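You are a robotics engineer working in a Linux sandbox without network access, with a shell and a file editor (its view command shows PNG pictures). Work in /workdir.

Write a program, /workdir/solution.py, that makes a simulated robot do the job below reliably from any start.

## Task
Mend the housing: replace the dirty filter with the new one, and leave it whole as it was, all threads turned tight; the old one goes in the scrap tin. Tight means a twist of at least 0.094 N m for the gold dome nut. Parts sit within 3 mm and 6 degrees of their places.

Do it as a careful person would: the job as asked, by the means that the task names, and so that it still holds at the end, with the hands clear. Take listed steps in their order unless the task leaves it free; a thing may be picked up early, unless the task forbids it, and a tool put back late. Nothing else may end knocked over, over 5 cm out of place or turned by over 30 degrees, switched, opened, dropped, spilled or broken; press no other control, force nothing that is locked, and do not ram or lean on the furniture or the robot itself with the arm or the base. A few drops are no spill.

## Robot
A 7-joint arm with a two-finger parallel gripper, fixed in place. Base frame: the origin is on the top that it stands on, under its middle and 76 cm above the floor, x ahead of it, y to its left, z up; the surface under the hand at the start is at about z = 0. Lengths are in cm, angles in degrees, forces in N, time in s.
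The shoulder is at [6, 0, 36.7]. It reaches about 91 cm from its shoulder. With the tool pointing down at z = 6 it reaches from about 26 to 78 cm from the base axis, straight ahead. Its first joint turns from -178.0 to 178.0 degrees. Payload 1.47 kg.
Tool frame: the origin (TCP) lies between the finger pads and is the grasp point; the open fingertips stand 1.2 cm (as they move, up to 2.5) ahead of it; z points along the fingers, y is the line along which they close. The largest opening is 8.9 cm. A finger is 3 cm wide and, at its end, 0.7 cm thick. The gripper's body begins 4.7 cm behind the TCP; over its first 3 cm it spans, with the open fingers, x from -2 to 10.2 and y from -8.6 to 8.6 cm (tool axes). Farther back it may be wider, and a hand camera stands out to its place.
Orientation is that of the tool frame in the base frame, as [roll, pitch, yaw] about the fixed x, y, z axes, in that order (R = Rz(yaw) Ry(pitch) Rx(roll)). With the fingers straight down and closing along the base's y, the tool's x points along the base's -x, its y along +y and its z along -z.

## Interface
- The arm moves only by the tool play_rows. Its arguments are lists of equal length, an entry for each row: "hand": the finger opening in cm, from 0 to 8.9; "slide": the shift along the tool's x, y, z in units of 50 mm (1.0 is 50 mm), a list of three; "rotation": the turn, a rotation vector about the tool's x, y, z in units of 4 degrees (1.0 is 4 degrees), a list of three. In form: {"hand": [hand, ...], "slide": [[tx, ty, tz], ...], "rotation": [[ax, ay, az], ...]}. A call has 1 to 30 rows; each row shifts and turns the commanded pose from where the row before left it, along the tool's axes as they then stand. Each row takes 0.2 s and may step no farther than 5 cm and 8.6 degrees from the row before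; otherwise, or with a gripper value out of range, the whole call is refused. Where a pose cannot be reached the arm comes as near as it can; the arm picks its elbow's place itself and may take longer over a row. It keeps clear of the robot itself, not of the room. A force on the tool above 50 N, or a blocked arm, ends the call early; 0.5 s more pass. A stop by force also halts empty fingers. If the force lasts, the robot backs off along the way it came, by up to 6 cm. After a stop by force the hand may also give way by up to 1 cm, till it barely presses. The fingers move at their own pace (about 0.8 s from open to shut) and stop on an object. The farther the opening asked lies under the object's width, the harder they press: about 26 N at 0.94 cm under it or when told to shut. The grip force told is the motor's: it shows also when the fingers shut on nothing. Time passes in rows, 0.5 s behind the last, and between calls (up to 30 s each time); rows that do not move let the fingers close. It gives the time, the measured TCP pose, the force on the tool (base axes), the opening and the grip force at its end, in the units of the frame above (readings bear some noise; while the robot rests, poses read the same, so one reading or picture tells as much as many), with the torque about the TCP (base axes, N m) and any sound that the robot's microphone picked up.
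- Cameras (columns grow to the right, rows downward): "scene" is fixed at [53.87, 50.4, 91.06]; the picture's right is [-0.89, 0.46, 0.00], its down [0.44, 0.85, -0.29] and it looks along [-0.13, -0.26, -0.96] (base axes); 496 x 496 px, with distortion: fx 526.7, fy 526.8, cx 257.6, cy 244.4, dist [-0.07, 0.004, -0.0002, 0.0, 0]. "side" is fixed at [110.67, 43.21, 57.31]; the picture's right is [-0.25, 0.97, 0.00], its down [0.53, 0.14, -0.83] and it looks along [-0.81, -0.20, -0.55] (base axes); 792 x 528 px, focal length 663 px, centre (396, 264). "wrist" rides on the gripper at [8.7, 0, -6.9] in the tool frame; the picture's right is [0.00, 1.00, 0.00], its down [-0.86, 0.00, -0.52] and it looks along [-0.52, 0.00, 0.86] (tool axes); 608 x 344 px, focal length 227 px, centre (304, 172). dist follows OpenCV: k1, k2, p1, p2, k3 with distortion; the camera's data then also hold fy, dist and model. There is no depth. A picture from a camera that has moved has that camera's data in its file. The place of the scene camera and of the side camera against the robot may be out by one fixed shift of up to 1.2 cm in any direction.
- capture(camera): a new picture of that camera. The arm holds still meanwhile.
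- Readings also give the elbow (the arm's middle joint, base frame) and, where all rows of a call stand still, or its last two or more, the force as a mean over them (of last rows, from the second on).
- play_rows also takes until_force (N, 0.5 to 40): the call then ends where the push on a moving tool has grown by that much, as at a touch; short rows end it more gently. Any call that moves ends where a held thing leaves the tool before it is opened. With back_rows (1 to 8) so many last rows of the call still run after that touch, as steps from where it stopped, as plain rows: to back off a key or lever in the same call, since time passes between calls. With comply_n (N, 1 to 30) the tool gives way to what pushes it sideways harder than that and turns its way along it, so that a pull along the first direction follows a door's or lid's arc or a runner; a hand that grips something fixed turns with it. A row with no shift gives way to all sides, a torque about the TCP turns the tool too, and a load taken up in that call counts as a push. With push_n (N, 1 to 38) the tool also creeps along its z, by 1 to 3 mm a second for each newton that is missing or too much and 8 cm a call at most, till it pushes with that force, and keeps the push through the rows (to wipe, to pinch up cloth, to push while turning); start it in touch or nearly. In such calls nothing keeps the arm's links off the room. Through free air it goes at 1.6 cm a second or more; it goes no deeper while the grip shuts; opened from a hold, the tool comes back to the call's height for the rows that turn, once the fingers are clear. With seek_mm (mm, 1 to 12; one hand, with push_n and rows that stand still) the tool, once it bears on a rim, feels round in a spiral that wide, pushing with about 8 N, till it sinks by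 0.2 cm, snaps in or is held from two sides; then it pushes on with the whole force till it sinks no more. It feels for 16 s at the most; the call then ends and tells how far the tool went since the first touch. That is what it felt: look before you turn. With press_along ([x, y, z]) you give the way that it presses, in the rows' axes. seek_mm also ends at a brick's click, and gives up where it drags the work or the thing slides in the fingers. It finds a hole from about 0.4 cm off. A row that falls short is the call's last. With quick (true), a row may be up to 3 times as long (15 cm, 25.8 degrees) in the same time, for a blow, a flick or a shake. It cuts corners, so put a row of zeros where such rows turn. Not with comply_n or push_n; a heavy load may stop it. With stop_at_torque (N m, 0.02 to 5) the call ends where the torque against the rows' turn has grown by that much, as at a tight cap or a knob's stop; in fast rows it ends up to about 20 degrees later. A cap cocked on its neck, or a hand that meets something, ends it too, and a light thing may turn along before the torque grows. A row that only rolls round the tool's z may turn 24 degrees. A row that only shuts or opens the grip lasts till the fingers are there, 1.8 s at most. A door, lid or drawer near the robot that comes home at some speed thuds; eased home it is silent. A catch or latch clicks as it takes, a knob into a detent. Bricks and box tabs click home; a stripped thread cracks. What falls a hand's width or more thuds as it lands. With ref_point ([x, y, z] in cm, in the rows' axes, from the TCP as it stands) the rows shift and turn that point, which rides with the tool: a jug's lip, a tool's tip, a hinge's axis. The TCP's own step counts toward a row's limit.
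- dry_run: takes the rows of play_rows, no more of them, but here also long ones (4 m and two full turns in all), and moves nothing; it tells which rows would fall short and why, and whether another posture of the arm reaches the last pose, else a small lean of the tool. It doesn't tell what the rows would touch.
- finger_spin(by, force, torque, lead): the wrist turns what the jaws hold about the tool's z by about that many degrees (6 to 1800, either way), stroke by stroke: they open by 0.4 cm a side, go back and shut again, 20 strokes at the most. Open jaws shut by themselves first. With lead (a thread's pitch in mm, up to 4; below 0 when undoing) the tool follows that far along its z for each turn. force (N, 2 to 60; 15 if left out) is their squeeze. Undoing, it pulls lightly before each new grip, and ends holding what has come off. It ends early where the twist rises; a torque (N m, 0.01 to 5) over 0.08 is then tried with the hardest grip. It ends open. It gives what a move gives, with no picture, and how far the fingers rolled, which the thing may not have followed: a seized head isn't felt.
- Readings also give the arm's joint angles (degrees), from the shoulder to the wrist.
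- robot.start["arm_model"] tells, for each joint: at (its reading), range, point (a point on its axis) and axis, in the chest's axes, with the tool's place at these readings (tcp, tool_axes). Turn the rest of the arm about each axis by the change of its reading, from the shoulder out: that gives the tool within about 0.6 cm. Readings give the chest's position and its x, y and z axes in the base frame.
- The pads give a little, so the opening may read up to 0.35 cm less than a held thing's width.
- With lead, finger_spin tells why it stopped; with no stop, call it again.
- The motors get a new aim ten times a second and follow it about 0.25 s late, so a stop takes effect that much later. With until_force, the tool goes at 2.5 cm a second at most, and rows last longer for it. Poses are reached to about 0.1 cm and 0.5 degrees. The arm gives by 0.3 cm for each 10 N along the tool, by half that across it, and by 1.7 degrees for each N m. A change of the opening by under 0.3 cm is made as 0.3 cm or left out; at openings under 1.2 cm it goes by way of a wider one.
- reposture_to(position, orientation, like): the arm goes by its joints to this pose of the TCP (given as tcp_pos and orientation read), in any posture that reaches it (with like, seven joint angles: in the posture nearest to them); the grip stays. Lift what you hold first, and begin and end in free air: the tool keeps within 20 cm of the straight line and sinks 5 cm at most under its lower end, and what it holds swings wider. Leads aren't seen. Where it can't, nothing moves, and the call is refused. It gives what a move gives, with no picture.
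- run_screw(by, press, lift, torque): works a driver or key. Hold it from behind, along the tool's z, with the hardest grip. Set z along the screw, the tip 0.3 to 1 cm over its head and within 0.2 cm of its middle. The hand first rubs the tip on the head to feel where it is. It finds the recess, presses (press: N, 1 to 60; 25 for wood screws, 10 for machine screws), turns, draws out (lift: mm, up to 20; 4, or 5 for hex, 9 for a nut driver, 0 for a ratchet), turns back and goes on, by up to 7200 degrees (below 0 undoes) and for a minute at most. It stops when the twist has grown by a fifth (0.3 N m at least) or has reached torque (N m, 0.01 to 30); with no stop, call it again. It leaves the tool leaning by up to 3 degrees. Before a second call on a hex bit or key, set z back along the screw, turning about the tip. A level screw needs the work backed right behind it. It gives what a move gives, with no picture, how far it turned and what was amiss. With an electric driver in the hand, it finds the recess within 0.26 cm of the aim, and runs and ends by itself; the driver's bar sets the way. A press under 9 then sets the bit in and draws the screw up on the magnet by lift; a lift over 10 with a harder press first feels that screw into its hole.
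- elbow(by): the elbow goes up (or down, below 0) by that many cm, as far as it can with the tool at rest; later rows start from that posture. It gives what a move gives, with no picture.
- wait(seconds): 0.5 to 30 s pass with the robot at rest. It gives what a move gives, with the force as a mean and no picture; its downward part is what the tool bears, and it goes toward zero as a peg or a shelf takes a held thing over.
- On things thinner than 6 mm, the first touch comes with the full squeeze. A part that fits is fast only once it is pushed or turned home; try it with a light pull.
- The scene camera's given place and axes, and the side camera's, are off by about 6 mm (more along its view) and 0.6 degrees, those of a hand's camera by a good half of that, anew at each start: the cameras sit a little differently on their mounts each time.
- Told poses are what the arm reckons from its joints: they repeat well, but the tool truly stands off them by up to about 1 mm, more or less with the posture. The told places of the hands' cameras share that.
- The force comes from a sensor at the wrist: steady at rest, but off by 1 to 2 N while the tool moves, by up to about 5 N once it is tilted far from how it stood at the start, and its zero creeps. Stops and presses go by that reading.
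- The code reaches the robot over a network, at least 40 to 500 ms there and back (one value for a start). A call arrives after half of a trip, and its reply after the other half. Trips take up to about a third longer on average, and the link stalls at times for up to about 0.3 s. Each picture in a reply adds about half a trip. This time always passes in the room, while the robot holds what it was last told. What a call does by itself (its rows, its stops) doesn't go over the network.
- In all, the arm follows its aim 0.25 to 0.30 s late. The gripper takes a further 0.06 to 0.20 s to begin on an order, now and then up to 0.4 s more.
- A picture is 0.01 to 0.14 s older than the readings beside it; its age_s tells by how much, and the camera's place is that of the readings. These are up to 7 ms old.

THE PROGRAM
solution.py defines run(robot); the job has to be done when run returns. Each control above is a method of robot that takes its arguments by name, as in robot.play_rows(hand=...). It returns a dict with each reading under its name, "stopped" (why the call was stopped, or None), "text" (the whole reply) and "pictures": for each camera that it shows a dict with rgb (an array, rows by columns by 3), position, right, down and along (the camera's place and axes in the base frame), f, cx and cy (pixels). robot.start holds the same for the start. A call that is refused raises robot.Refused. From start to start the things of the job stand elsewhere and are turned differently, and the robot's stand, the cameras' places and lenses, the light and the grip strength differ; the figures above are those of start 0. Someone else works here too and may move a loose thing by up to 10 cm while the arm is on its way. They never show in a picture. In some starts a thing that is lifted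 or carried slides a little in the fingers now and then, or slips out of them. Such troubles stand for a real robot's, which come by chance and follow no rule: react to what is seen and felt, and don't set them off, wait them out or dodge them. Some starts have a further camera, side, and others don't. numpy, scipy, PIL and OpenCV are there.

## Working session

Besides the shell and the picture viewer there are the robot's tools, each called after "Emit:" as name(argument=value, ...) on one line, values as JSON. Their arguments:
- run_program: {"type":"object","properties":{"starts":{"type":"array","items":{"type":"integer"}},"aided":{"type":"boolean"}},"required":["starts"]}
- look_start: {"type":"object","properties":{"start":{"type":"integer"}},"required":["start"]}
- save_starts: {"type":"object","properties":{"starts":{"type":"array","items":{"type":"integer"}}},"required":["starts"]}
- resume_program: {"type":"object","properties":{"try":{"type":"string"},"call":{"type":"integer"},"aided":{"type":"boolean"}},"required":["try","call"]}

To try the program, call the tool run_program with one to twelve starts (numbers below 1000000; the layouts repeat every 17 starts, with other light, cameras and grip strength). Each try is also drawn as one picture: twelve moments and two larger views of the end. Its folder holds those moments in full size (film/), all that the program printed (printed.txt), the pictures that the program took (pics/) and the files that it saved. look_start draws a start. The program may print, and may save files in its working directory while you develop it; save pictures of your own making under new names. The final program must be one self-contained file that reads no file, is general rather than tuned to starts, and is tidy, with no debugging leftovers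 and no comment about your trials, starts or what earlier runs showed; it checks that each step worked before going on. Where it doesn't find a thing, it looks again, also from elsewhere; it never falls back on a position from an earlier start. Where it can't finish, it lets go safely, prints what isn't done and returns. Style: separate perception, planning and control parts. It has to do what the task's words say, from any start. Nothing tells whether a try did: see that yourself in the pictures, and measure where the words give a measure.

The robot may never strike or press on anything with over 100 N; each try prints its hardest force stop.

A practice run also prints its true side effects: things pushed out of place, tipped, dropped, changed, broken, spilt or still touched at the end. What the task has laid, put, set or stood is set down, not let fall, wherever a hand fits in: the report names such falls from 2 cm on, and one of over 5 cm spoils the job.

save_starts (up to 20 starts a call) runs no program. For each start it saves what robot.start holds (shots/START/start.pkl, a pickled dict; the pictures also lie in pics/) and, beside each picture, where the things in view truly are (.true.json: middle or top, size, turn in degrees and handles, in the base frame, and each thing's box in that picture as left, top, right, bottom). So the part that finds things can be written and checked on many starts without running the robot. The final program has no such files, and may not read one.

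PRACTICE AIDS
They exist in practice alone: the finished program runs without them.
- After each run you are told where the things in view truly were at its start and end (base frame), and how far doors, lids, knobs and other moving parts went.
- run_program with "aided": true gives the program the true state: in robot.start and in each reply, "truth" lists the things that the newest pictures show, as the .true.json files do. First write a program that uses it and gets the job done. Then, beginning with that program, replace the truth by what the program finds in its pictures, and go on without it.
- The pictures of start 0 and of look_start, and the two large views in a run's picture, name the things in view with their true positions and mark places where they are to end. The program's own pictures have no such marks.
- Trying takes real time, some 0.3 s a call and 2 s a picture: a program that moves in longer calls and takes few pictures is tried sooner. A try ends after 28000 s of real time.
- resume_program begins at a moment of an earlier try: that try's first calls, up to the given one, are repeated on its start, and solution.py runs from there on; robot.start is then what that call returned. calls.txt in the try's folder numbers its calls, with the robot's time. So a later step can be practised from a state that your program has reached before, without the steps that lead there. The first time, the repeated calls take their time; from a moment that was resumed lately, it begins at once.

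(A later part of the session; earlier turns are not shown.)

```bash
cd /workdir && cat src/1_see.py
```

```text
# ======================================================================================
# Perception
# ======================================================================================

class View:
    """A picture and its camera. `mount` corrects the camera's told place and axes."""

    def __init__(self, picture, mount=np.zeros(6)):
        self.picture = picture
        self.rgb = picture["rgb"]
        red, green, blue = np.moveaxis(self.rgb.astype(np.float32), 2, 0)
        light = (red + green + blue) / 3
        # Lightness, goldness (about nil on wood) and redness, for the light around each pixel.
        self.colour = np.dstack([light, 2.5 * (0.73 * green - blue), 1.5 * (red - green)])
        self.colour /= cv2.GaussianBlur(light, (0, 0), 8)[..., None] + 20
        self.remount(mount)

    def remount(self, mount):
        axes = np.array([self.picture[k] for k in ("right", "down", "along")], float).T
        told = Pose(np.array(self.picture["position"], float), Rotation.from_matrix(axes).as_matrix())
        self.camera = told @ Pose(mount[:3], Rotation.from_rotvec(mount[3:]).as_matrix())

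    def project(self, points):
        pic = self.picture
        local = (points - self.camera.p) @ self.camera.R
        depth = np.maximum(local[..., 2], 1e-3)
        x, y = local[..., 0] / depth, local[..., 1] / depth
        if pic.get("dist") is not None:
            k1, k2, p1, p2, k3 = pic["dist"]
            r2 = np.minimum(x * x + y * y, 1.5)
            gain = 1 + r2 * (k1 + r2 * (k2 + r2 * k3))
            x, y = (x * gain + 2 * p1 * x * y + p2 * (r2 + 2 * x * x),
                    y * gain + 2 * p2 * x * y + p1 * (r2 + 2 * y * y))
        return np.stack([pic["cx"] - 0.5 + pic["f"] * x,
                         pic["cy"] - 0.5 + pic.get("fy", pic["f"]) * y], -1)

    def shows(self, points, margin=0):
        pixels = self.project(points)
        size = np.array(self.rgb.shape[1::-1])
        return np.all((pixels >= margin) & (pixels <= size - 1 - margin), -1)

    def sample(self, points, image):
        return read_pixels(image, self.project(points))


def read_pixels(image, pixels):
    pixels = np.clip(pixels, -10, 10000).astype(np.float32)
    return cv2.remap(image, pixels[..., 0], pixels[..., 1], cv2.INTER_LINEAR,
                     borderMode=cv2.BORDER_REPLICATE)


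# ---- The cover, by its bolt bosses ---------------------------------------------------

def boss_likeness(view, grid, step):
    """How much each point of a level grid looks like the middle of a boss."""
    r = np.linalg.norm(level_grid(np.zeros(3), 0.88, step), axis=-1)
    soft = max(0.08, 1.5 * step)
    template = (np.clip((r - BOSS_HOLE) / soft + 0.5, 0, 1)
                * np.clip((BOSS_RADIUS - r) / soft + 0.5, 0, 1))
    mask = (r < 0.84).astype(np.float32)
    template = ((template - template[mask > 0].mean()) * mask).astype(np.float32)
    grey = view.sample(grid, view.rgb.astype(np.float32).mean(2))
    mean = cv2.filter2D(grey, -1, mask / mask.sum())
    variance = cv2.filter2D(grey * grey, -1, mask / mask.sum()) - mean * mean
    likeness = cv2.filter2D(grey, -1, template / np.linalg.norm(template))
    return likeness / np.sqrt((np.maximum(variance, 0) + 36) * mask.sum()) * view.shows(grid, 3)


def search_cover(view, centre, half):
    """The best place for the pattern of bosses in a square, as (score, pose)."""
    grid = level_grid(centre, half, 0.1)
    likeness = np.maximum(boss_likeness(view, grid, 0.1), 0)
    likeness = cv2.blur(cv2.dilate(likeness, np.ones((5, 5))), (3, 3))[::2, ::2]
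    grid, pad, size = grid[::2, ::2], 60, len(likeness)
    padded = np.pad(likeness, pad)
    middle = np.array([8.0, 0, 0])
    best = (0.0, None)
    for yaw in np.arange(-180, 180, 1.5):
        R = turn("z", yaw)
        shifts = np.rint((BOSSES - middle) @ R.T / 0.2).astype(int) + pad
        total = sum(padded[j:j + size, i:i + size] for i, j, _ in shifts) / len(BOSSES)
        if total.max() > best[0]:
            cell = np.unravel_index(total.argmax(), total.shape)
            best = (float(total.max()), Pose(grid[cell] - R @ middle, R))
    return best


def sight_bosses(view, cover, reach):
    """(boss, pixel) for each boss that shows within `reach` of where it is expected."""
    step, rim, sightings = 0.04, 22, []
    for boss in BOSSES:
        if not view.shows(cover(boss), 12):
            continue
        grid = level_grid(cover(boss), reach + rim * step, step)
        likeness = boss_likeness(view, grid, step)[rim:-rim, rim:-rim]
        j, i = np.unravel_index(likeness.argmax(), likeness.shape)
        if likeness[j, i] < 0.62 or min(i, j) == 0 or max(i, j) == len(likeness) - 1:
            continue
        fine = [0.5 * (a - c) / (a - 2 * b + c - 1e-9)
                for a, b, c in (likeness[j, i - 1:i + 2], likeness[j - 1:j + 2, i])]
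        sightings.append((boss, view.project(grid[j + rim, i + rim] + step * np.r_[fine, 0])))
    return sightings


def track_cover(view, cover, reach=0.7):
    """The cover's pose from one calibrated view, or None if too few bosses agree."""
    sightings = sight_bosses(view, cover, reach)
    if len(sightings) < 3:
        return None
    bosses, pixels = map(np.array, zip(*sightings))

    def pose(x):
        return Pose(at_height(x, cover.p[2]), turn("z", x[2]))

    fit = least_squares(lambda x: (view.project(pose(x)(bosses)) - pixels).ravel(),
                        [*cover.p[:2], cover.yaw], loss="soft_l1", f_scale=0.3)
    agreeing = np.linalg.norm(fit.fun.reshape(-1, 2), axis=1) < 1.0
    return pose(fit.x) if agreeing.sum() >= 3 else None


def calibrate(views, cover):
    """The hand camera's mount and the cover's pose that explain all views, or None."""
    def pose(x):
        return Pose(x[6:9], turn("z", x[9]))

    def misses(x, sightings):
        rows = []
        for view, seen in zip(views, sightings):
            view.remount(x[:6])
            rows += [view.project(pose(x)(boss)) - pixel for boss, pixel in seen]
        return np.concatenate(rows + [x[:3] * 0.3, x[3:6] * 15])

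    x = np.r_[np.zeros(6), cover.p, cover.yaw]
    for reach in (1.3, 0.6, 0.3):
        sightings = [sight_bosses(view, pose(x), reach) for view in views]
        if sum(map(len, sightings)) < 2.5 * len(views):
            return None
        x = least_squares(misses, x, args=(sightings,), loss="soft_l1", f_scale=0.3).x
        misses(x, sightings)
    confirmed = sum(len(seen) >= 2 for seen in sightings)
    return (x[:6], pose(x)) if confirmed >= len(views) - 1 else None


# ---- Loose parts, by their edges -----------------------------------------------------

def visible_edges(shape, pose, view):
    """Points on the part's edges in its own frame: places, tangents, and which are outline."""
    flat = [view.project(pose(solid)).astype(np.float32) for solid in shape.solids]
    hulls = [cv2.convexHull(f, returnPoints=False).ravel() for f in flat]
    places, tangents = [], []
    for k, (solid, hull) in enumerate(zip(shape.solids, hulls)):
        corners = solid[np.r_[hull, hull[0]]]
        run = np.r_[0, np.cumsum(np.linalg.norm(np.diff(flat[k][np.r_[hull, hull[0]]], axis=0), axis=1))]
        count = int(np.clip(run[-1] / 3, 30, 80))
        for s in (np.arange(count) + 0.5) * run[-1] / count:
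            i = min(np.searchsorted(run, s) - 1, len(hull) - 1)
            side = corners[i + 1] - corners[i]
            place = corners[i] + side * (s - run[i]) / (run[i + 1] - run[i] + 1e-9)
            pixel = tuple(map(float, view.project(pose(place))))
            if all(cv2.pointPolygonTest(flat[m][hulls[m]], pixel, False) < 0
                   for m in range(len(flat)) if m != k):
                places.append(place)
                tangents.append(side / np.linalg.norm(side))
    outline = len(places)
    eye = pose.inverse()(view.camera.p)
    for x, z, radius in shape.circles:
        if eye[2] - z > 0.15 * np.linalg.norm(eye):
            places += list(ring(radius, z, 20, x))
            tangents += list(ring(1, 0, 20, phase=90))
    return np.array(places), np.array(tangents), np.arange(len(places)) < outline


def edge_support(shape, edges, view, image, span, places, rotations):
    """For each of many poses, how well the picture's edges follow the part's (0 to 1)."""
    points, tangents, outline = edges
    world = points @ rotations.transpose(0, 2, 1) + places[:, None]
    pixels = view.project(world)
    along = view.project(world + 0.05 * tangents @ rotations.transpose(0, 2, 1)) - pixels
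    along *= span / (np.linalg.norm(along, axis=-1, keepdims=True) + 1e-9)
    outward = np.stack([along[..., 1], -along[..., 0]], -1)
    step = read_pixels(image, pixels - outward) - read_pixels(image, pixels + outward)
    drift = read_pixels(image, pixels - along) - read_pixels(image, pixels + along)
    strength = np.linalg.norm(step, axis=-1) - np.linalg.norm(drift, axis=-1)
    if shape.colour == "gold":
        strength = np.where(outline, step[..., 1] + 0.3 * strength, strength)
    return np.mean(strength / (np.abs(strength) + 0.3), axis=1)


def fit_part(shape, views, guess, shift, twist, frame=np.eye(3), rounds=12):
    """Refine a part's pose till its edges lie on those in the pictures: (support, pose).

    `shift` and `twist` tell how far off the guess may be along and about the axes of `frame`.
    """
    random = np.random.default_rng(0)
    spread = np.r_[shift, np.radians(twist)]
    free = spread > 0
    mean, scatter = np.zeros(free.sum()), np.eye(free.sum())

    def poses(samples):
        offsets = np.zeros((len(samples), 6))
        offsets[:, free] = samples * spread[free]
        return (guess.p + offsets[:, :3] @ frame.T,
                Rotation.from_rotvec(offsets[:, 3:] @ frame.T).as_matrix() @ guess.R)

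    def best_pose():
        places, rotations = poses(mean[None])
        return Pose(places[0], rotations[0])

    for index in range(rounds):
        if index % 3 == 0:
            blur, span = (1.6, 2.2) if index == 0 else (0.7, 1.1)
            looks = [(visible_edges(shape, best_pose(), view), view,
                      cv2.GaussianBlur(view.colour, (0, 0), blur), span) for view in views]
        samples = random.multivariate_normal(mean, scatter, 100 * free.sum())
        support = np.mean([edge_support(shape, *look, *poses(samples)) for look in looks], axis=0)
        elite = samples[np.argsort(0.004 * (samples ** 2).sum(1) - support)[:len(samples) // 12]]
        mean, scatter = elite.mean(0), 0.25 * scatter + np.cov(elite.T)
    support = np.mean([edge_support(shape, *look, *poses(mean[None])) for look in looks])
    return float(support), best_pose()


def has_colour(shape, rgb):
    red, green, blue = np.moveaxis(np.asarray(rgb, np.float32) + 2, -1, 0)
    if shape.colour == "gold":
        return (blue < 0.62 * green) & (green > 0.6 * red)
    if shape.colour == "grey":
        return (blue > 0.8 * red) & (green > 65)
    return (green < 85) & (red < 1.7 * green) & (red > green)


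def colour_share(shape, view, points):
    """The share of the points at which the picture has the part's colour."""
    return float(has_colour(shape, view.sample(points[None], view.rgb)).mean())


def lying(heading):
    """A part on its side, with its top end toward `heading`."""
    return turn("yz", [90, heading])


def resting(shape, pose, floor):
    """A part's pose once it has come to rest, upright or on its side, at that height."""
    if pose.tilt < 45:
        return Pose(at_height(pose.p, floor + shape.height / 2), turn("z", pose.yaw))
    return Pose(at_height(pose.p, floor + shape.width / 2), lying(azimuth(pose.R[:, 2])))


def search_part(shape, view, centre, half, ground, keep=4):
    """The likeliest poses of a part that rests on `ground(points)` near `centre`."""
    step = 0.15 if shape is NUT else 0.3
    ways = [(turn("z", yaw), shape.height / 2) for yaw in np.arange(0, shape.period or 1, 15)]
    if shape is not CAP:
        ways += [(lying(heading), shape.width / 2) for heading in range(0, 360, 20)]
    floor = level_grid(centre, half, step)
    floor[..., 2] = ground(floor)
    coloured = has_colour(shape, cv2.GaussianBlur(view.rgb, (0, 0), 1.0)).astype(np.float32)
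    image = cv2.GaussianBlur(view.colour, (0, 0), 1.4)
    found = []
    for R, height in ways:
        grid = floor + height * UP
        share = cv2.blur(view.sample(grid, coloured), (int(0.7 * shape.width / step) | 1,) * 2)
        places = grid[(share > 0.55) & view.shows(grid, 5)]
        tiles = np.floor(places[:, 0] / 8) * 1000 + np.floor(places[:, 1] / 8)
        for tile in np.unique(tiles):
            batch = places[tiles == tile]
            edges = [e[::2] for e in visible_edges(shape, Pose(batch.mean(0), R), view)]
            support = edge_support(shape, edges, view, image, 2.0, batch, R[None])
            found += [(support[i], Pose(batch[i], R)) for i in np.argsort(-support)[:30]]
    chosen = []
    for _, pose in sorted(found, key=lambda entry: -entry[0]):
        if not any(apart(pose.p, other.p) < shape.width and pose.R[:, 2] @ other.R[:, 2] > 0.5
                   for other in chosen):
            chosen.append(pose)
            if len(chosen) == keep:
                break
    return chosen


def fit_loose_part(shape, views, guess, ground):
    """(support, pose) of a part seen from several sides; one that rests flat is put flat."""
    support, pose = fit_part(shape, views, guess, (0.4, 0.4, 0.6), (9, 9, 10))
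    flat = resting(shape, pose, ground(pose.p))
    gap, likeness = abs(flat.p[2] - pose.p[2]), flat.R[:, 2] @ pose.R[:, 2]
    if gap < 0.6 and likeness > 0.93:
        flat_support, flat = fit_part(shape, views, flat, (0.3, 0.3, 0), (0, 0, 8))
        if flat_support > support - 0.05 or (gap < 0.25 and likeness > 0.995):
            return max(support, flat_support), flat
    return support, pose


def filter_in_bore(shape, view, seat):
    """Whether the top of that filter shows where it stands out of the bore."""
    top = replace(shape, solids=[np.vstack([ring(1.85, 1.6, 48), ring(1.85, 2.0, 48)])])
    support, pose = fit_part(top, [view], seat, (0.2, 0.2, 0), (0, 0, 0))
    return support > 0.25 and colour_share(shape, view, pose(ring(1.35, 2.0))) > 0.6


def top_end_by_grommet(view, pose):
    """The new filter's pose with its z toward the end that has the black rubber ring."""
    flipped = pose @ Pose(np.zeros(3), turn("x", 180))
    near, far = (pose, flipped) if pose.inverse()(view.camera.p)[2] > 0 else (flipped, pose)
    return near if colour_share(NEW_FILTER, view, near(ring(0.66, 2.02))) < 0.5 else far


# ---- The board and the tin, by their colours -----------------------------------------

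def largest_slab(mask, grid, yaw):
    """The rectangle round the biggest patch of a mask, its x nearest to `yaw`; or None."""
    mask = cv2.morphologyEx(mask.astype(np.uint8), cv2.MORPH_OPEN, np.ones((3, 3)))
    count, labels, stats, _ = cv2.connectedComponentsWithStats(mask)
    if count < 2:
        return None
    points = grid[labels == 1 + stats[1:, cv2.CC_STAT_AREA].argmax()]
    R = turn("z", yaw + wrap(cv2.minAreaRect(points[:, :2].astype(np.float32))[2] - yaw, 90))
    low, high = (points @ R).min(0), (points @ R).max(0)
    return Slab(Pose(R @ (low + high) / 2, R), (high - low)[:2] / 2)


def find_tin(view, cover):
    """The rim of the red tin, or None."""
    grid = level_grid(cover([8, 0, TIN_RIM_Z]), 40, 0.2)
    red, green, _ = np.moveaxis(view.sample(grid, view.rgb).astype(np.float32), -1, 0)
    tin = largest_slab((red > 1.7 * green + 8) & view.shows(grid), grid, cover.yaw)
    return tin if tin and 4 < tin.half.min() and tin.half.max() < 7 else None


def find_board(view, cover):
    """The top of the wooden board that the cover lies on, or None."""
    middle = cover([4, 0, BOARD_Z])
    grid = level_grid(middle, 38, 0.25)
    rgb = view.sample(grid, cv2.GaussianBlur(view.rgb, (0, 0), 1.0)).astype(np.float32) + 2
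    warmth = np.log(rgb[..., 0] / rgb[..., 2])
    wooden = (warmth > 0.3) & (rgb[..., 1] > 0.65 * rgb[..., 0]) & view.shows(grid)
    near = wooden & (apart(grid, middle) < 14)
    if near.sum() < 200:
        return None
    wooden &= warmth > np.median(warmth[near]) - 0.11
    wooden &= rgb[..., 1] > 0.68 * np.median(rgb[near][:, 1])
    return largest_slab(wooden, grid, cover.yaw)
```

```bash
cd /workdir && cat src/2_plan.py src/3_arm.py
```

```text
# ======================================================================================
# Planning
# ======================================================================================

SHOULDER = np.array([6.0, 0.0, 0.0])
HALF_STROKE = 120          # of the last joint, either side of its middle
FINGER_REACH = 2.55
TIPPING_PITCH = 60         # lifts a lying part past its balance, so that it settles upright


class Trouble(Exception):
    """A step did not work and cannot be put right."""


@dataclass(eq=False)
class Part:
    """A loose thing of the job. Off the housing, `pose` is where it was last seen or put."""
    shape: Shape
    seat: Pose             # its place on the housing, in the cover's frame
    mounted: bool = True
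    pose: Pose = None
    rise: float = 0.0      # of a nut on its stud, over its seat
    twist: float = 0.0     # that a nut has been tightened with


def new_part(shape, foot, x=0.0, mounted=True):
    return Part(shape, Pose(np.array([x, 0, foot + shape.height / 2])), mounted)


@dataclass
class Workplace:
    """What is known of the bench."""
    parts: list
    cover: Pose = None
    board: Slab = None
    mat: Slab = None
    tin: Slab = None

    def level(self, z):
        return self.cover.p[2] + z

    def seat(self, part):
        return self.cover @ part.seat

    def pose_of(self, part):
        return self.seat(part).shifted(part.rise * UP) if part.mounted else part.pose

    def cylinders(self, leave_out):
        """The cover and the parts as upright cylinders (middle of the top, radius)."""
        things = list(zip(self.cover(COVER_BULK[:, :3]), COVER_BULK[:, 3]))
        for part in self.parts:
            pose = self.pose_of(part)
            if part is not leave_out and pose is not None:
                top = pose(part.shape.corners)[:, 2].max()
                things += [(at_height(pose([x, 0, 0]), top), radius * (1.5 if pose.tilt > 20 else 1))
                           for x, radius in part.shape.footprint]
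        return things

    def ground(self, points, margin=0.0, leave_out=None):
        """The height of the tallest thing within `margin` of each point."""
        # The leaflet leans on its stand behind the board; the robot has its own stand.
        behind = -self.board.pose.inverse()(points)[..., 1] - self.board.half[1] + margin
        in_tin = self.tin.inset(points)
        layers = [(behind > 2, self.level(BENCH_Z) + (behind - 2) / 0.59),
                  (apart(points, np.zeros(2)) < 19 + margin, 12.0),
                  (self.board.inset(points) > -margin, self.level(BOARD_Z)),
                  (self.mat.inset(points) > -margin, self.level(MAT_Z)),
                  (in_tin > 0, self.level(TIN_FLOOR_Z)),
                  (np.abs(in_tin - 0.2) < margin + 0.2, self.level(TIN_RIM_Z))]
        layers += [(apart(points, top) < radius + margin, top[2])
                   for top, radius in self.cylinders(leave_out)]
        height = np.full(points.shape[:-1], self.level(BENCH_Z))
        for covered, top in layers:
            height = np.where(covered, np.maximum(height, top), height)
        return height


def bearing(point):
    """The heading at which the last joint stands in its middle."""
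    return azimuth(point - SHOULDER)


def hand_boxes(opening):
    """The hand in the tool frame: (least x, most x, half width, most z, least z)."""
    half = opening / 2
    return [(-1.1, 1.1, half + 0.8, FINGER_REACH - 0.1, 0.5), (-1.5, 1.5, half + 2.4, 0.0, -2.0),
            (-2.0, 2.0, half + 4.2, -2.0, -4.7), (-2.2, 10.5, 8.6, -4.7, -8.0),
            (-5.0, 12.0, 8.6, -8.0, -12.0), (-5.5, 5.5, 5.5, -12.0, -30.0)]


def hand_points(opening):
    """Points all over the hand, in the tool frame."""
    points = []
    for x0, x1, half, front, back in hand_boxes(opening):
        axes = [np.linspace(a, b, int(abs(b - a) / 1.6) + 2) for a, b in ((x0, x1), (-half, half))]
        points.append(np.stack(np.meshgrid(*axes, [front, back]), -1).reshape(-1, 3))
    return np.vstack(points)


def hand_cost(place, tool, opening, part):
    """Low where the hand is clear of things and the arm is at ease."""
    points = tool(hand_points(opening))
    touching, close = (max(0.0, np.max(place.ground(points, margin, part) - points[:, 2]))
                       for margin in (0.4, 1.5))
    twisted = abs(wrap(heading_of(tool.R) - bearing(tool.p)))
    cramped = max(0.0, 27 - apart(tool.p, SHOULDER))
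    return (60 * touching + 4 * close + 0.02 * twisted + 0.6 * max(0.0, twisted - HALF_STROKE)
            + 2 * cramped)


def grasps(shape, pose):
    """The tool's poses for taking a part; the first has the camera toward its x or its top end."""
    if pose.tilt < 45:
        return [Pose(pose([0, 0, shape.hang]), pose.R @ hand_axes(spin))
                for spin in np.arange(0, 360, shape.period or 15)]
    along = azimuth(pose.R[:, 2])
    return [Pose(pose.p + shape.side_hang * UP, hand_axes(along + flip)) for flip in (0, 180)]


def plan_grasp(place, part):
    options = grasps(part.shape, place.pose_of(part))
    if part.mounted:
        return options[0]
    costs = [hand_cost(place, tool, part.shape.opening, part) for tool in options]
    if len(options) == 2:
        costs[1] += 15      # the cap keeps its way round, and a lying part can be stood up at once
    return options[int(np.argmin(costs))]


def plan_parking(place, part, held, source, pitch=0.0, reserved=()):
    """The tool's pose for setting a held part down on the bare board, near `source`."""
    shape, board = part.shape, place.board
    things = place.cylinders(part) + list(reserved)
    spots = board.pose(level_grid(np.zeros(3), 26, 1.3).reshape(-1, 3))
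    best_cost, best = np.inf, None
    for spot in sorted(spots[board.inset(spots) > 3.2], key=lambda s: apart(s, source)):
        if apart(spot, source) > best_cost:
            break
        for heading in board.pose.yaw + np.arange(0, 360, 15 if pitch else 30):
            R = hand_axes(heading, pitch)
            pose = Pose(np.zeros(3), R @ held.R)
            pose = pose.shifted(spot - pose(shape.corners)[:, 2].min() * UP)
            if any(min(board.inset(c) - 0.6, -place.mat.inset(c), -place.tin.inset(c) - 1,
                       min(apart(c, top) - radius for top, radius in things) - 1.2) < r + 0.5
                   for c, r in [(pose([x, 0, 0]), r) for x, r in shape.footprint]):
                continue
            tool = Pose(pose.p - R @ held.p, R)
            cost = apart(spot, source) + hand_cost(place, tool, shape.opening, part)
            if pitch:
                cost += 2 * max(0.0, 30 - apart(tool([0, 0, -25]), SHOULDER))
            if cost < best_cost:
                best_cost, best = cost, tool
    if best is None:
        raise Trouble(f"there is no room on the board for the {shape.name}")
    return best


def plan_route(place, part, held, start, end):
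    """TCP points that carry a part from over `start` to over `end`, as low as things allow.

    A part that slips out of the fingers comes to least harm from low over a level top, so the
    route goes round tall things, and rather on the leaflet's side than along the bench's edge.
    """
    shape, step = part.shape, 0.25
    corners = held(shape.corners)
    discs = [(apart(corners, np.zeros(2)).max(), corners[:, 2].max())]
    discs += [(np.hypot(max(-x0, x1), half), front) for x0, x1, half, front, _ in hand_boxes(shape.width)[:3]]
    grid = place.cover(level_grid(np.array([4.0, 0, 0]), 42, step))
    needed = np.max([place.ground(grid, radius + 0.6, part) + depth + 0.7 for radius, depth in discs], axis=0)
    needed = np.maximum(needed, place.level(STUD_TOP_Z + 1.3) - 4.7)
    fall = needed - corners[:, 2].max() - place.level(BOARD_Z)
    edgeward = np.clip(place.board.pose.inverse()(grid)[..., 1] / 5 + 1.2, 0.6, 2.5)
    risk = 1 + edgeward * np.maximum(fall - 1.5, 0) + 3 * np.clip(1.5 - place.board.inset(grid), 0, 3)

    def look_up(table, points):
        cells = (place.cover.inverse()(points)[..., :2] - [4, 0]) / step + len(table) // 2
        cells = np.clip(np.rint(cells).astype(int), 0, len(table) - 1)
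        return table[cells[..., 1], cells[..., 0]]

    nodes = place.cover(level_grid(np.zeros(3), 36, 3.0).reshape(-1, 3))
    nodes = np.vstack([start, end, nodes[place.board.inset(nodes) > 0]])
    lengths = apart(nodes[:, None], nodes[None])
    first, second = np.nonzero((lengths < 13) | (np.arange(len(nodes)) < 2)[:, None])
    shares = np.linspace(0.02, 0.98, 25)[None, :, None]
    samples = nodes[first, None] * (1 - shares) + nodes[second, None] * shares
    costs = np.zeros_like(lengths)
    costs[first, second] = lengths[first, second] * look_up(risk, samples).mean(1) + 1.0
    toward_end = dijkstra(costs, directed=False, indices=1, return_predecessors=True)[1]

    points, node = [nodes[0]], 0
    while node != 1:
        onward = toward_end[node]
        points += list(np.linspace(nodes[node], nodes[onward], int(lengths[node, onward] / 0.4) + 2)[1:])
        node = onward
    points = np.array(points)
    run = np.r_[0, np.cumsum(apart(points[1:], points[:-1]))]
    points[:, 2] = np.max(look_up(needed, points)[None] - 2.5 * np.abs(run[:, None] - run[None]), axis=1)
    return points


def plan_insertion(shape, held, goal, heading):
    """The tool's pose that brings a part, `held` in the tool frame, upright to `goal`."""
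    if shape is CAP:
        heading += wrap(goal.yaw - azimuth(hand_axes(heading) @ held.R[:, 0]), 180)
    R = hand_axes(heading)
    return Pose(goal.p - R @ held.p, R)


# ======================================================================================
# Control: the arm
# ======================================================================================

class Lost(Exception):
    """A part is not in the hand or where it was expected; the step can be begun again."""


class Arm:
    """Moves the tool and keeps track of its commanded pose, `aim`."""

    def __init__(self, robot):
        self.robot = robot
        self.reading = robot.start
        self.opening = min(8.9, robot.start["width"])
        self.load = None            # the shape between the fingers
        self.aim = self.tool

    # ---- Readings

    @property
    def tool(self):
        return Pose(np.array(self.reading["tcp_pos"], float), turn("xyz", self.reading["orientation"]))

    @property
    def width(self):
        return self.reading["width"]

    @property
    def push(self):
        """The upward force on the tool."""
        return self.reading["wrist_force"][2]

    @property
    def heading(self):
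        """The hand's heading, counted the way that the last joint is wound."""
        wound = bearing(self.aim.p) - self.reading["joint angles"][6]
        return wound + wrap(heading_of(self.aim.R) - wound)

    def twist(self, samples):
        """The mean torque against a clockwise turn."""
        values = []
        for _ in range(samples):
            self.reading = self.robot.wait(seconds=0.5)
            values.append(self.reading["ft_torque"][2])
        return float(np.mean(values))

    # ---- Moves

    def play(self, rows, **stops):
        """Play (opening, slide, rotation) rows; True if they were not played to the end."""
        for first in range(0, len(rows), 30):
            hand, slide, rotation = zip(*rows[first:first + 30])
            self.reading = self.robot.play_rows(
                hand=[float(h) for h in hand],
                slide=(np.array(slide, float) / 5).tolist(),
                rotation=(np.array(rotation, float) / 4).tolist(), **stops)
            if self.reading["stopped"] or "out of reach" in self.reading["text"]:
                return True
        return False

    def follow(self, points, R, step=3.0, touch=None):
        """Go along a line of points while turning to R; True if `touch` stopped the move."""
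        start, end = self.aim, Pose(np.array(points[-1], float), R)
        line = np.vstack([start.p, points])
        run = np.r_[0, np.cumsum(np.linalg.norm(np.diff(line, axis=0), axis=1) + 1e-9)]
        headings = np.array([self.heading, bearing(end.p) + wrap(heading_of(R) - bearing(end.p))])
        leans = np.array([Rotation.from_matrix(hand_axes(h).T @ pose.R).as_rotvec(degrees=True)
                          for h, pose in zip(headings, (start, end))])
        swing = abs(headings[1] - headings[0]) + np.linalg.norm(leans[1] - leans[0])
        count = int(np.ceil(max(run[-1] / step, swing / (4.0 if self.load else 7.5))))
        rows, pose = [], start
        for share in np.arange(1, count + 1) / count:
            mix = np.array([1 - share, share])
            onward = Pose(np.array([np.interp(share * run[-1], run, column) for column in line.T]),
                          hand_axes(mix @ headings) @ Rotation.from_rotvec(mix @ leans, degrees=True).as_matrix())
            row = pose.inverse() @ onward
            rows.append((self.opening, row.p, Rotation.from_matrix(row.R).as_rotvec(degrees=True)))
            pose = onward
        stopped = self.play(rows, **({"until_force": touch} if touch else {}))
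        touched = stopped and touch is not None and "force" in (self.reading["stopped"] or "")
        if touched:
            along = (end.p - start.p) / run[-1]
            self.aim = Pose(start.p + along * ((self.tool.p - start.p) @ along), R)
        elif stopped or np.linalg.norm(self.tool.p - end.p) > 1.0:
            self.aim = self.tool
            self.check_load()
            raise Lost(f"the arm fell short ({self.reading['stopped'] or 'out of reach'})")
        else:
            self.aim = end
        self.check_load()
        return touched

    def move(self, pose, step=3.0, touch=None):
        return self.follow([pose.p], pose.R, step, touch)

    def move_z(self, z, step=3.0, touch=None):
        return self.move(Pose(at_height(self.aim.p, z), self.aim.R), step, touch)

    def rise(self, z, step=3.0):
        if z > self.aim.p[2] + 0.1:
            self.move_z(z, step)

    def travel(self, pose):
        """Go up to the pose's height if need be, across, and down to it."""
        self.rise(pose.p[2])
        self.move(Pose(at_height(pose.p, self.aim.p[2]), pose.R))
        if self.aim.p[2] > pose.p[2] + 0.1:
            self.move(pose)

    def settle(self, pose, step=3.0):
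        """Go to a pose in free air and correct what the arm misses it by."""
        self.move(pose, step)
        for _ in range(2):
            miss = self.tool.p - pose.p
            turned = np.degrees(Rotation.from_matrix(pose.R.T @ self.tool.R).magnitude())
            if np.linalg.norm(miss) < 0.11 and turned < 0.8:
                return
            self.aim = Pose(self.aim.p + 0.6 * miss, self.tool.R if turned > 0.8 else pose.R)
            self.follow([pose.p + 0.4 * UP, pose.p], pose.R, 0.4)

    def roll(self, angle, step=24.0, **stops):
        """Turn about the tool's axis, anticlockwise from above; True if it was stopped."""
        count = int(np.ceil(abs(angle) / step - 1e-6))
        if count == 0:
            return False
        stopped = self.play([(self.opening, (0, 0, 0), (0, 0, -angle / count))] * count, **stops)
        if stopped:
            angle = heading_of(self.tool.R) - heading_of(self.aim.R)
        self.aim = Pose(self.aim.p, self.aim.R @ turn("z", -angle))
        self.check_load()
        return stopped

    def feel_in(self):
        """Feel round, pressing lightly, till the held part that bears on a rim sinks in."""
        self.play([(self.opening, (0, 0, 0), (0, 0, 0))] * 2, push_n=8, seek_mm=3.5)
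        self.aim = self.tool
        self.check_load()

    # ---- Fingers

    def set_fingers(self, opening):
        self.opening, self.load = opening, None
        self.play([(opening, (0, 0, 0), (0, 0, 0))] * 2)

    def grip(self, shape):
        """Close the fingers hard on a part."""
        self.set_fingers(max(0.0, shape.width - 1.3))
        if not -0.35 < self.width - shape.width < 0.35:
            raise Lost(f"the fingers did not close on the {shape.name}")
        self.load = shape

    def check_load(self):
        if self.load and (self.width < self.load.width - 0.5 or self.reading["grasp_force"] < 3):
            shape, self.load = self.load, None
            raise Lost(f"the {shape.name} slipped out of the fingers")

    # ---- Posture

    def square_up(self):
        """Bring the arm back into one upright plane if its elbow has strayed from it."""
        angles, aim = self.reading["joint angles"], self.aim
        middle = bearing(aim.p) - self.heading
        if abs(angles[2]) < 50 and abs(angles[6] - middle) < 20:
            return
        model, chest = self.robot.start["arm_model"], np.array(self.reading["chest position"])

        def misses(angles):
            tool = Pose(np.array(model["tcp"], float), np.array(model["tool_axes"], float).T)
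            for axis, point, angle, told in reversed(list(zip(model["axis"], model["point"], angles, model["at"]))):
                R = Rotation.from_rotvec(np.array(axis) * (angle - told), degrees=True).as_matrix()
                tool = Pose(point - R @ point, R) @ tool
            return np.r_[tool.p + chest - aim.p, 0.1 * angles[2],
                         20 * Rotation.from_matrix(tool.R.T @ aim.R).as_rotvec()]

        like = least_squares(misses, [bearing(aim.p), 0, 0, 140, 0, 35, middle]).x
        try:
            self.reading = self.robot.reposture_to(
                position=aim.p.tolist(), like=like.tolist(),
                orientation=Rotation.from_matrix(aim.R).as_euler("xyz", degrees=True).tolist())
        except self.robot.Refused:
            return      # the arm can work on as it stands
        self.aim = self.tool
```

```bash
cd /workdir && cat src/4_job.py
```

```text
# ======================================================================================
# Control: looking round
# ======================================================================================

OVERVIEW_Z = 36.0
SURE_SUPPORT = 0.33        # edge support at which a part is taken as seen
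CLEAR_Z = 11.0             # in the cover's frame: empty fingers pass over everything

# (x, y, z in the cover's frame, heading, pitch) of the views that calibrate the hand camera.
BENCH_VIEW = (-1, 2, 23, 90, 0)
CALIBRATION_VIEWS = [BENCH_VIEW, (4, 2, 12.5, 90, 20), (4, 4, 12.5, 90, -18),
                     (4, 0, 12.5, 0, -18), (2, 0, 10.5, 0, 0), (3, 0, 12.5, -90, 0)]


class Eyes:
    """Takes the hand camera where it is needed and keeps the workplace up to date."""

    def __init__(self, robot, arm, place):
        self.robot, self.arm, self.place = robot, arm, place
        self.mount = np.zeros(6)

    def look(self):
        return View(self.robot.capture(camera="wrist")["pictures"]["wrist"], self.mount)

    def station(self, x, y, z, heading, pitch):
        return self.place.cover @ Pose(np.array([x, y, z], float), hand_axes(heading, pitch))

    def look_at(self, point, heading, height):
        """A view from `height` over `point`, with the point a little ahead of the fingers."""
        tcp = point + turn("z", heading) @ [0.35 * height - 6.3, 0, height]
        tcp[2] = max(tcp[2], self.place.level(CLEAR_Z), self.place.ground(tcp, 13) - 3)
        self.arm.travel(Pose(tcp, hand_axes(heading)))
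        return self.look()

    def survey(self):
        """Find the cover, calibrate the hand camera on it, and map the bench; returns the views."""
        arm, place = self.arm, self.place
        for _ in range(3):
            views = [self.find_cover()]
            for station in CALIBRATION_VIEWS:
                arm.move(self.station(*station))
                views.append(self.look())
            result = calibrate(views, place.cover)
            if result:
                break
        else:
            raise Trouble("the hand camera could not be calibrated")
        self.mount, place.cover = result
        self.feel_cap_top()
        for view in views:
            view.remount(self.mount)
        boards = [board for view in views[:2] if (board := find_board(view, place.cover))]
        if not boards:
            raise Trouble("the board is not to be seen")
        place.board = min(boards, key=lambda board: np.abs(board.half - BOARD_HALF).sum())
        place.mat = Slab(place.cover @ Pose(MAT_MIDDLE), MAT_HALF)
        self.update_tin(views[0])
        return views

    def find_cover(self):
        """Find the cover in the fixed cameras, or else by looking round; returns a view from above."""
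        arm, bench = self.arm, np.array([45.0, 0.0, -BENCH_Z])
        shots = self.robot.capture(camera="scene") if self.place.cover else self.robot.start
        hints = [search_cover(View(picture), bench, 50) for picture in shots["pictures"].values()]
        stations = [(pose([6, 2, 0]), pose.yaw + 90)
                    for score, pose in sorted(hints, key=lambda hint: -hint[0]) if score > 0.3]
        stations += [(np.array([45.0, y, 0]), heading) for heading in (0, 90) for y in (0, 25, -25)]
        for point, heading in stations:
            arm.travel(Pose(at_height(point, OVERVIEW_Z), hand_axes(heading)))
            arm.square_up()
            view = self.look()
            score, cover = search_cover(view, at_height(point, bench[2]), 30)
            if score > 0.5:
                self.place.cover = cover
                if apart(cover([6, 2, 0]), point) < 6:
                    return view
                arm.travel(self.station(6, 2, OVERVIEW_Z - cover.p[2], 90, 0))
                return self.look()
        raise Trouble("the housing is nowhere to be seen")

    def feel_cap_top(self):
        """Touch the cap with shut fingers, which settles all heights."""
        arm, place = self.arm, self.place
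        over = self.station(0, 0, CAP_TOP_Z + 5, 90, 0)
        expected = place.level(CAP_TOP_Z) + 2.47
        arm.travel(over)
        arm.set_fingers(0.0)
        arm.move_z(expected + 0.6)
        if not arm.move_z(expected - 0.7, step=0.1, touch=3):
            raise Trouble("the cap is not where the pictures show it")
        error = 0.8 * (arm.tool.p[2] - expected)
        place.cover.p[2] += error
        self.mount[:3] -= error * np.array([0, -0.52, 0.86])      # the tool's z in the camera's axes
        arm.move(over)
        arm.set_fingers(8.9)

    def update_cover(self):
        """Follow the cover, which lies loose, in a new view; returns the view."""
        view = self.look()
        cover = track_cover(view, self.place.cover, 1.0)
        if cover is None:
            raise Lost("the cover is not where it was")
        self.place.cover = cover
        return view

    def update_tin(self, view):
        place = self.place
        tin = find_tin(view, place.cover)
        for x, heading in ((22, 90), (22, 0), (-12, 90)):
            tin = tin or find_tin(self.look_at(place.cover([x, 2, 0]), place.cover.yaw + heading, 30), place.cover)
        if tin is None:
            raise Trouble("the scrap tin is not to be seen")
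        if place.tin is None or apart(tin.pose.p, place.tin.pose.p) > 1.5:
            place.tin = tin

    def check_bench(self):
        """See from above that everything is still where it was, and find what is not."""
        place = self.place
        self.arm.travel(self.station(*BENCH_VIEW))
        self.arm.square_up()
        view = self.look()
        cover = track_cover(view, place.cover, 1.0)
        if cover is None:
            score, cover = search_cover(view, place.cover.p, 25)
            cover = track_cover(view, cover, 0.6) if score > 0.4 else None
        if cover is None:
            raise Trouble("the cover is no longer to be seen")
        place.cover = cover
        self.update_tin(view)
        for part in place.parts:
            if not part.mounted and part.pose:
                try:
                    self.see(part.shape, part.pose, view)
                except Lost:
                    self.find(part, part.pose.p)

    def see(self, shape, pose, view):
        """The exact pose of a part that rests about at `pose`."""
        twist = 8 if pose.tilt > 20 else {"nut": 15, "cap": 4}.get(shape.name, 0)
        support, pose = fit_part(shape, [view], pose, (0.3, 0.3, 0), (0, 0, twist))
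        if support < (0.2 if shape is CAP and apart(pose.p, self.place.cover.p) < 9 else SURE_SUPPORT):
            raise Lost(f"the {shape.name} is not where it was")
        return pose

    def find(self, part, near):
        """Search for a part, first close to `near`, then all over the bench and from elsewhere."""
        place, yaw = self.place, self.place.cover.yaw
        part.mounted, part.pose = False, None
        self.arm.rise(place.level(CLEAR_Z))
        self.arm.set_fingers(8.9)

        def close_look(point):
            point = at_height(point, place.cover.p[2])
            views = [self.look_at(point, yaw + heading, 15) for heading in (90, 0)]
            return self.identify(part, views, point, 13)

        if close_look(near):
            return
        for x, headings in ((4, (90, 0)), (-14, (45, -45)), (22, (135, 45))):
            centre = place.cover([x, 0, 0])
            views = [self.look_at(centre, yaw + heading, 31) for heading in headings]
            if self.identify(part, views, centre, 32) and (part.mounted or close_look(part.pose.p)):
                return
        raise Trouble(f"the {part.shape.name} is nowhere to be seen")

    def identify(self, part, views, centre, half):
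        """Note where the views show the part, and tell whether they do."""
        place, shape, seat = self.place, part.shape, self.place.seat(part)
        part.mounted, part.pose = False, None
        inside = next((p for p in place.parts if p.mounted and p.shape.period == 0), None)
        at_housing = all(view.shows(seat.p, 25) for view in views)
        guesses = []
        if at_housing and shape.period == 0 and inside is None:
            part.mounted = all(filter_in_bore(shape, view, seat) for view in views)
            if part.mounted:
                return True
        elif at_housing and shape is NUT:
            guesses = [seat.shifted(rise * UP) for rise in (0, NUT_TRAVEL)]
        elif at_housing and shape is CAP and inside and not filter_in_bore(inside.shape, views[0], place.seat(inside)):
            guesses = [Pose(seat.p + up * UP, seat.R @ turn("y", lean))
                       for up, lean in ((0, 0), (1.2, 0), (2.4, 0), (1.2, 15), (1.2, -15))]
        least = 0.2 if shape is CAP and guesses else SURE_SUPPORT
        guesses += [guess for view in views[:2] for guess in search_part(shape, view, centre, half, place.ground)]
        others = [(place.pose_of(p).p, p.shape.width / 2) for p in place.parts
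                  if p.shape.colour == shape.colour and place.pose_of(p) is not None]
        for support, pose in [fit_loose_part(shape, views, guess, place.ground) for guess in guesses]:
            if support > least and all(apart(pose.p, point) > radius + 0.4 for point, radius in others):
                least, part.pose = support, pose
        if shape is NUT and part.pose and part.pose.tilt < 30 and apart(part.pose.p, seat.p) < 0.4:
            part.mounted, part.rise = True, float(np.clip(part.pose.p[2] - seat.p[2], 0, NUT_TRAVEL))
        return part.pose is not None

    def see_held(self, shape, held, view):
        """The pose in the tool frame of the part between the fingers, last known as `held`."""
        tool = self.arm.tool
        support, pose = fit_part(shape, [view], tool @ held, (0.2, 0, 0), (0, 0, 4 * (shape is CAP)), tool.R)
        seen = tool.inverse() @ pose
        if support < 0.28 or abs(seen.p[0] - held.p[0]) > (0.2 if shape is NUT else 0.6):
            raise Lost(f"the {shape.name} has shifted in the fingers")
        return seen


# ======================================================================================
# Control: the job
# ======================================================================================

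TIGHT = 0.094
FIRM = 0.13                # a twist at which there is no doubt left about that
ATTEMPTS = 8
CARRY_STEP = 0.9           # cm in a row, with a part in the fingers


class Job:
    def __init__(self, robot):
        self.nuts = [new_part(NUT, NUT_SEAT_Z, x) for x in STUDS]
        self.cap = new_part(CAP, CAP_SEAT_Z)
        self.old = new_part(OLD_FILTER, BORE_FLOOR_Z)
        self.new = new_part(NEW_FILTER, BORE_FLOOR_Z, mounted=False)
        self.place = Workplace([*self.nuts, self.cap, self.old, self.new])
        self.arm = Arm(robot)
        self.eyes = Eyes(robot, self.arm, self.place)
        self.held = None           # the pose of the part between the fingers, in the tool frame

    def steps(self):
        first, second = self.nuts
        return [("find the housing, the tin and the new filter", self.survey),
                ("take off the first nut", lambda: self.remove(first)),
                ("take off the second nut", lambda: self.remove(second)),
                ("take off the cap", lambda: self.remove(self.cap)),
                ("put the dirty filter in the tin", self.discard),
                ("put in the new filter", lambda: self.fit(self.new)),
                ("put on the cap", lambda: self.fit(self.cap)),
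                ("screw on the second nut", lambda: self.fasten(second)),
                ("screw on the first nut", lambda: self.fasten(first)),
                ("see that the housing is whole and tight", self.inspect)]

    # ---- The steps, each with what has to hold after it

    def survey(self):
        views, centre = self.eyes.survey(), self.place.cover([-4, 0, 0])
        if not self.eyes.identify(self.new, views[:3], centre, 30):
            self.eyes.find(self.new, self.place.cover([-13, 0, 0]))

    def remove(self, part):
        self.transfer(part, self.park, lambda: not part.mounted and apart(part.pose.p, self.place.cover.p) > 7.5)

    def discard(self):
        old, place = self.old, self.place
        self.transfer(old, self.scrap, lambda: not old.mounted and place.tin.inset(old.pose.p) > 1.5
                      and old.pose.p[2] < place.level(TIN_FLOOR_Z) + 3)

    def fit(self, part):
        self.transfer(part, self.insert, lambda: part.mounted, upright=True)

    def fasten(self, nut):
        self.transfer(nut, self.screw_on, lambda: nut.mounted and nut.twist > 0, upright=True)

    def inspect(self):
        place, eyes = self.place, self.eyes
        eyes.check_bench()
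        self.discard()
        view = eyes.look_at(place.cover.p, place.cover.yaw + 90, 15)
        for nut in self.nuts:
            if apart(eyes.see(NUT, place.seat(nut), view).p, place.seat(nut).p) > 0.4:
                raise Trouble("a nut is not down on the cap")
            if nut.twist < TIGHT:
                raise Trouble(f"the fingers could only give a nut {nut.twist:.3f} N m")

    def transfer(self, part, deliver, done, upright=False):
        """Take a part and deliver it; if it is lost on the way, find it and begin again."""
        for _ in range(ATTEMPTS):
            if done():
                return
            try:
                self.eyes.check_bench()
                if part.mounted and part.shape is NUT:
                    self.unscrew(part)
                else:
                    self.take(part)
                if upright and (self.arm.aim @ self.held).tilt > 45:
                    self.stand_up(part)
                else:
                    deliver(part)
            except Lost as reason:
                print(f"Beginning again, as {reason}.")
                self.recover(part)
        if not done():
            raise Trouble(f"the {part.shape.name} is not in its place after {ATTEMPTS} attempts")

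    def recover(self, part):
        """End with empty fingers, knowing where the part is."""
        arm, place = self.arm, self.place
        if arm.load and not part.mounted:
            with suppress(Lost):
                self.park(part)
                return
        near = arm.aim.p if place.pose_of(part) is None else place.pose_of(part).p
        part.pose = None
        arm.set_fingers(part.shape.opening)
        arm.rise(place.level(CLEAR_Z), step=1.0)
        self.eyes.check_bench()
        if not part.mounted or part.shape is NUT:
            self.eyes.find(part, near)

    def back_off(self):
        """Set down whatever is held, where it is, and take the hand away."""
        arm = self.arm
        if arm.load:
            with suppress(Lost):
                arm.move_z(0.0, step=0.4, touch=3)
        with suppress(Lost):
            arm.set_fingers(min(8.9, arm.width + 1.6))
            arm.rise(25.0, step=1.5)

    # ---- Taking and putting

    def take(self, part):
        """Look at a part from close by and grip it."""
        arm, place, eyes, shape = self.arm, self.place, self.eyes, part.shape
        tool = plan_grasp(place, part)
        arm.set_fingers(shape.opening)
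        arm.travel(Pose(at_height(tool.p, max(place.level(CLEAR_Z), tool.p[2] + 5)), tool.R))
        if part.mounted:
            eyes.update_cover()
        else:
            arm.move(tool @ Pose(-4 * UP))
            view = eyes.look()
            part.pose = eyes.see(shape, part.pose, view)
            if shape is NEW_FILTER and part.pose.tilt > 45:
                part.pose = top_end_by_grommet(view, part.pose)
        pose = place.pose_of(part)
        self.reach_round(max(grasps(shape, pose), key=lambda option: np.trace(option.R.T @ tool.R)), shape)
        if shape is NUT and pose.tilt < 45:
            self.grip_flats()
        else:
            arm.grip(shape)
        self.held = arm.tool.inverse() @ pose
        self.held.p[1] = 0.0        # the fingers centre it
        if shape is not CAP and pose.tilt < 45:
            self.held.R = hand_axes(0)
        part.mounted, part.pose = False, None
        arm.move_z(arm.aim.p[2] + 0.8, step=0.3)

    def reach_round(self, tool, shape):
        arm = self.arm
        arm.settle(tool @ Pose(-2.5 * UP))
        if arm.move(tool, step=0.5, touch=4) and np.linalg.norm(arm.aim.p - tool.p) > 0.4:
            raise Lost(f"the fingers met something over the {shape.name}")

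    def carry(self, part, tool):
        """Carry the held part, low and slowly, till it is over the tool's pose."""
        arm = self.arm
        route = plan_route(self.place, part, self.held, arm.aim.p, tool.p)
        arm.rise(route[0, 2], CARRY_STEP)
        route[-1, 2] = max(route[-1, 2], tool.p[2] + 0.5)
        arm.follow(route, hand_axes(heading_of(tool.R)), CARRY_STEP)

    def set_down(self, tool):
        """Lower the held part till it bears; returns how far over the tool's pose that is."""
        arm = self.arm
        arm.settle(Pose(at_height(tool.p, arm.aim.p[2]), tool.R), CARRY_STEP)
        if not arm.move_z(tool.p[2] - 1.5, step=0.25, touch=3):
            raise Lost(f"the {arm.load.name} found nothing to rest on")
        return arm.tool.p[2] - tool.p[2]

    def let_go(self, part):
        arm = self.arm
        part.pose = arm.tool @ self.held
        arm.set_fingers(part.shape.opening)
        arm.move(arm.aim @ Pose(-3 * UP), step=1.0)
        arm.rise(self.place.level(CLEAR_Z))

    def park(self, part):
        """Set the held part down on the board, leaving room for the cap."""
        place, arm, reserved = self.place, self.arm, []
        if self.cap.mounted:
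            spot = plan_parking(place, self.cap, Pose(CAP.hang * UP, hand_axes(0)), place.cover.p)
            reserved = [(spot(point), 1.8) for point in ring(3.0, 0, 8)]
        for _ in range(3):
            tool = plan_parking(place, part, self.held, arm.aim.p, reserved=reserved)
            self.carry(part, tool)
            if self.set_down(tool) < 1.0:
                break
            reserved.append((tool.p, 4.0))
            arm.rise(arm.aim.p[2] + 1.5, CARRY_STEP)
        self.let_go(part)
        part.pose = resting(part.shape, part.pose, place.level(BOARD_Z))

    def stand_up(self, part):
        """Raise the top end of a part that is held lying, and let it settle upright on the board."""
        arm = self.arm
        if self.held.R[0, 2] < 0:       # its top end is away from the camera: take it the other way
            self.park(part)
            return
        tool = plan_parking(self.place, part, self.held, arm.aim.p, TIPPING_PITCH)
        self.carry(part, tool.shifted(2.5 * UP))
        self.set_down(tool)
        self.let_go(part)
        arm.move(Pose(arm.aim.p + 5 * UP, hand_axes(arm.heading)))
        self.eyes.find(part, part.pose.p)

    def scrap(self, part):
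        place, eyes = self.place, self.eyes
        depth = self.held(part.shape.corners)[:, 2].max()
        tool = Pose(at_height(place.tin.pose.p, place.level(TIN_FLOOR_Z) + depth), hand_axes(place.cover.yaw))
        self.carry(part, tool.shifted(2.8 * UP))
        tin = find_tin(eyes.look(), place.cover)
        if tin is None or apart(tin.pose.p, place.tin.pose.p) > 1.5:
            raise Lost("the tin is not where it was")
        if self.set_down(tool) > 1.5:
            raise Lost("something is in the way over the tin")
        self.let_go(part)
        part.pose = resting(part.shape, part.pose, place.level(TIN_FLOOR_Z))
        part.pose = eyes.see(part.shape, part.pose, eyes.look())

    def line_up(self, part, rise):
        """Bring the held part over its seat and measure both; returns the seat."""
        place, shape = self.place, part.shape
        heading = place.cover.yaw + (90 if shape is NUT else 0)
        self.carry(part, plan_insertion(shape, self.held, place.seat(part).shifted(rise * UP), heading))
        self.held = self.eyes.see_held(shape, self.held, self.eyes.update_cover())
        return place.seat(part)

    def insert(self, part):
        """Lower the new filter into the bore, or the cap over the studs."""
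        arm, shape = self.arm, part.shape
        for _ in range(2):
            seat = self.line_up(part, 2.8)
            tool = plan_insertion(shape, self.held, seat, arm.heading)
            if self.set_down(tool) > 0.3:
                arm.feel_in()
            if arm.tool.p[2] < tool.p[2] + 0.6:
                self.let_go(part)
                part.mounted = True
                return
        raise Lost(f"the {shape.name} does not go home")

    # ---- The nuts

    def grip_flats(self):
        """Grip an upright nut; if it is met by its corners, grip it again half a side on."""
        arm = self.arm
        arm.grip(NUT)
        if arm.width > NUT.width + 0.15:
            arm.set_fingers(NUT.opening)
            arm.roll(-30 * np.sign(arm.heading - bearing(arm.aim.p)))
            arm.grip(NUT)

    def held_by_thread(self, slack):
        """Pull lightly on the gripped nut. `slack` is the upward force with free fingers."""
        arm, z = self.arm, self.arm.aim.p[2]
        for lift in (0.27, 0.42, 0.57, 0.72):
            arm.move_z(z + lift)
            if slack - arm.push > 2.0:
                arm.move_z(z + 0.05)
                return True
        return False

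    def swing_back(self, angle, point):
        arm = self.arm
        arm.set_fingers(NUT.opening)
        arm.roll(angle)
        arm.move(Pose(point, arm.aim.R))

    def stroke(self, way):
        """The whole sides of the nut by which the hand can turn that way (1 undoes)."""
        return 60 * round((bearing(self.arm.aim.p) + way * HALF_STROKE - self.arm.heading) / 60)

    def unscrew(self, nut):
        """Turn a nut off its stud, stroke by stroke, and end holding it."""
        arm, place = self.arm, self.place
        arm.set_fingers(NUT.opening)
        arm.travel(self.eyes.station(nut.seat.p[0], 0, CLEAR_Z, 0, 0))
        view = self.eyes.update_cover()
        flats = self.eyes.see(NUT, place.pose_of(nut), view).yaw
        first = bearing(place.seat(nut).p) - HALF_STROKE
        self.reach_round(Pose(place.pose_of(nut).p + NUT.hang * UP, hand_axes(first + wrap(flats - first, 60))), NUT)
        for _ in range(20):
            slack = arm.push
            self.grip_flats()
            angle = self.stroke(1)
            arm.roll(angle)
            nut.rise = min(nut.rise + THREAD_PITCH * angle / 360, NUT_TRAVEL + 0.1)
            if not self.held_by_thread(slack):
                self.held = Pose(NUT.hang * UP, hand_axes(0))
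                nut.mounted, nut.pose = False, None
                return
            self.swing_back(-2 * HALF_STROKE, place.pose_of(nut).p + NUT.hang * UP)
        raise Trouble("the nut does not come off")

    def screw_on(self, nut):
        """Start the held nut on its stud, run it down and tighten it."""
        arm, place = self.arm, self.place
        self.start_thread(nut)
        nut.mounted, nut.rise = True, NUT_TRAVEL
        for count in range(20):
            nut.rise = max(nut.rise - 0.2, 0.0)
            self.swing_back(2 * HALF_STROKE, place.pose_of(nut).p + NUT.hang * UP)
            if count % 4 == 0:
                idle = arm.twist(4)
            self.grip_flats()
            nut.twist = self.run_down(idle)
            if nut.twist:
                break
        else:
            raise Trouble("the nut does not come to its seat")
        print(f"The nut is tightened with {nut.twist:.3f} N m.")
        arm.set_fingers(NUT.opening)
        arm.rise(place.level(CLEAR_Z))

    def start_thread(self, nut):
        arm = self.arm
        for _ in range(2):
            on_tip = self.line_up(nut, NUT_TRAVEL + 0.2).shifted(NUT_TRAVEL * UP)
            slack = arm.push
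            if abs(self.set_down(plan_insertion(NUT, self.held, on_tip, bearing(on_tip.p) + HALF_STROKE))) < 0.6:
                arm.roll(-2 * HALF_STROKE, step=12)
                if slack - arm.push > 2.5 or self.held_by_thread(slack):
                    return
        raise Lost("the nut does not catch the thread")

    def run_down(self, idle):
        """Turn the gripped nut on by a stroke; returns the twist if it has come tight, else 0."""
        arm = self.arm
        end = arm.heading + self.stroke(-1)
        while arm.heading > end + 1:
            if arm.roll(end - arm.heading, step=12, stop_at_torque=0.05) and (twist := self.tighten(idle)):
                return twist
        return 0.0

    def tighten(self, idle):
        """Turn on in small steps till the twist is firm or the nut's corners begin to part the
        fingers; returns the highest twist that lasted, or 0 if the nut still runs freely."""
        arm, twists, best = self.arm, [0.0], 0.0
        while len(twists) < 30 and best < FIRM and arm.width < NUT.width + 0.09 + 0.06 * (best < TIGHT):
            arm.roll(-2 if twists[-1] > 0.07 else -4)
            twists.append(arm.twist(3) - idle)
            best = max(best, np.mean(twists[-2:]))
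            if len(twists) > 6 and best < 0.03:
                return 0.0
        return best


def run(robot):
    job = Job(robot)
    steps = job.steps()
    for index, (_, step) in enumerate(steps):
        try:
            step()
        except (Trouble, Lost, robot.Refused) as reason:
            job.back_off()
            print(f"Stopped, as {reason}. Not done: " + "; ".join(name for name, _ in steps[index:]) + ".")
            return
    print("Done: the new filter is in, the nuts are tight and the dirty filter is in the tin.")
```

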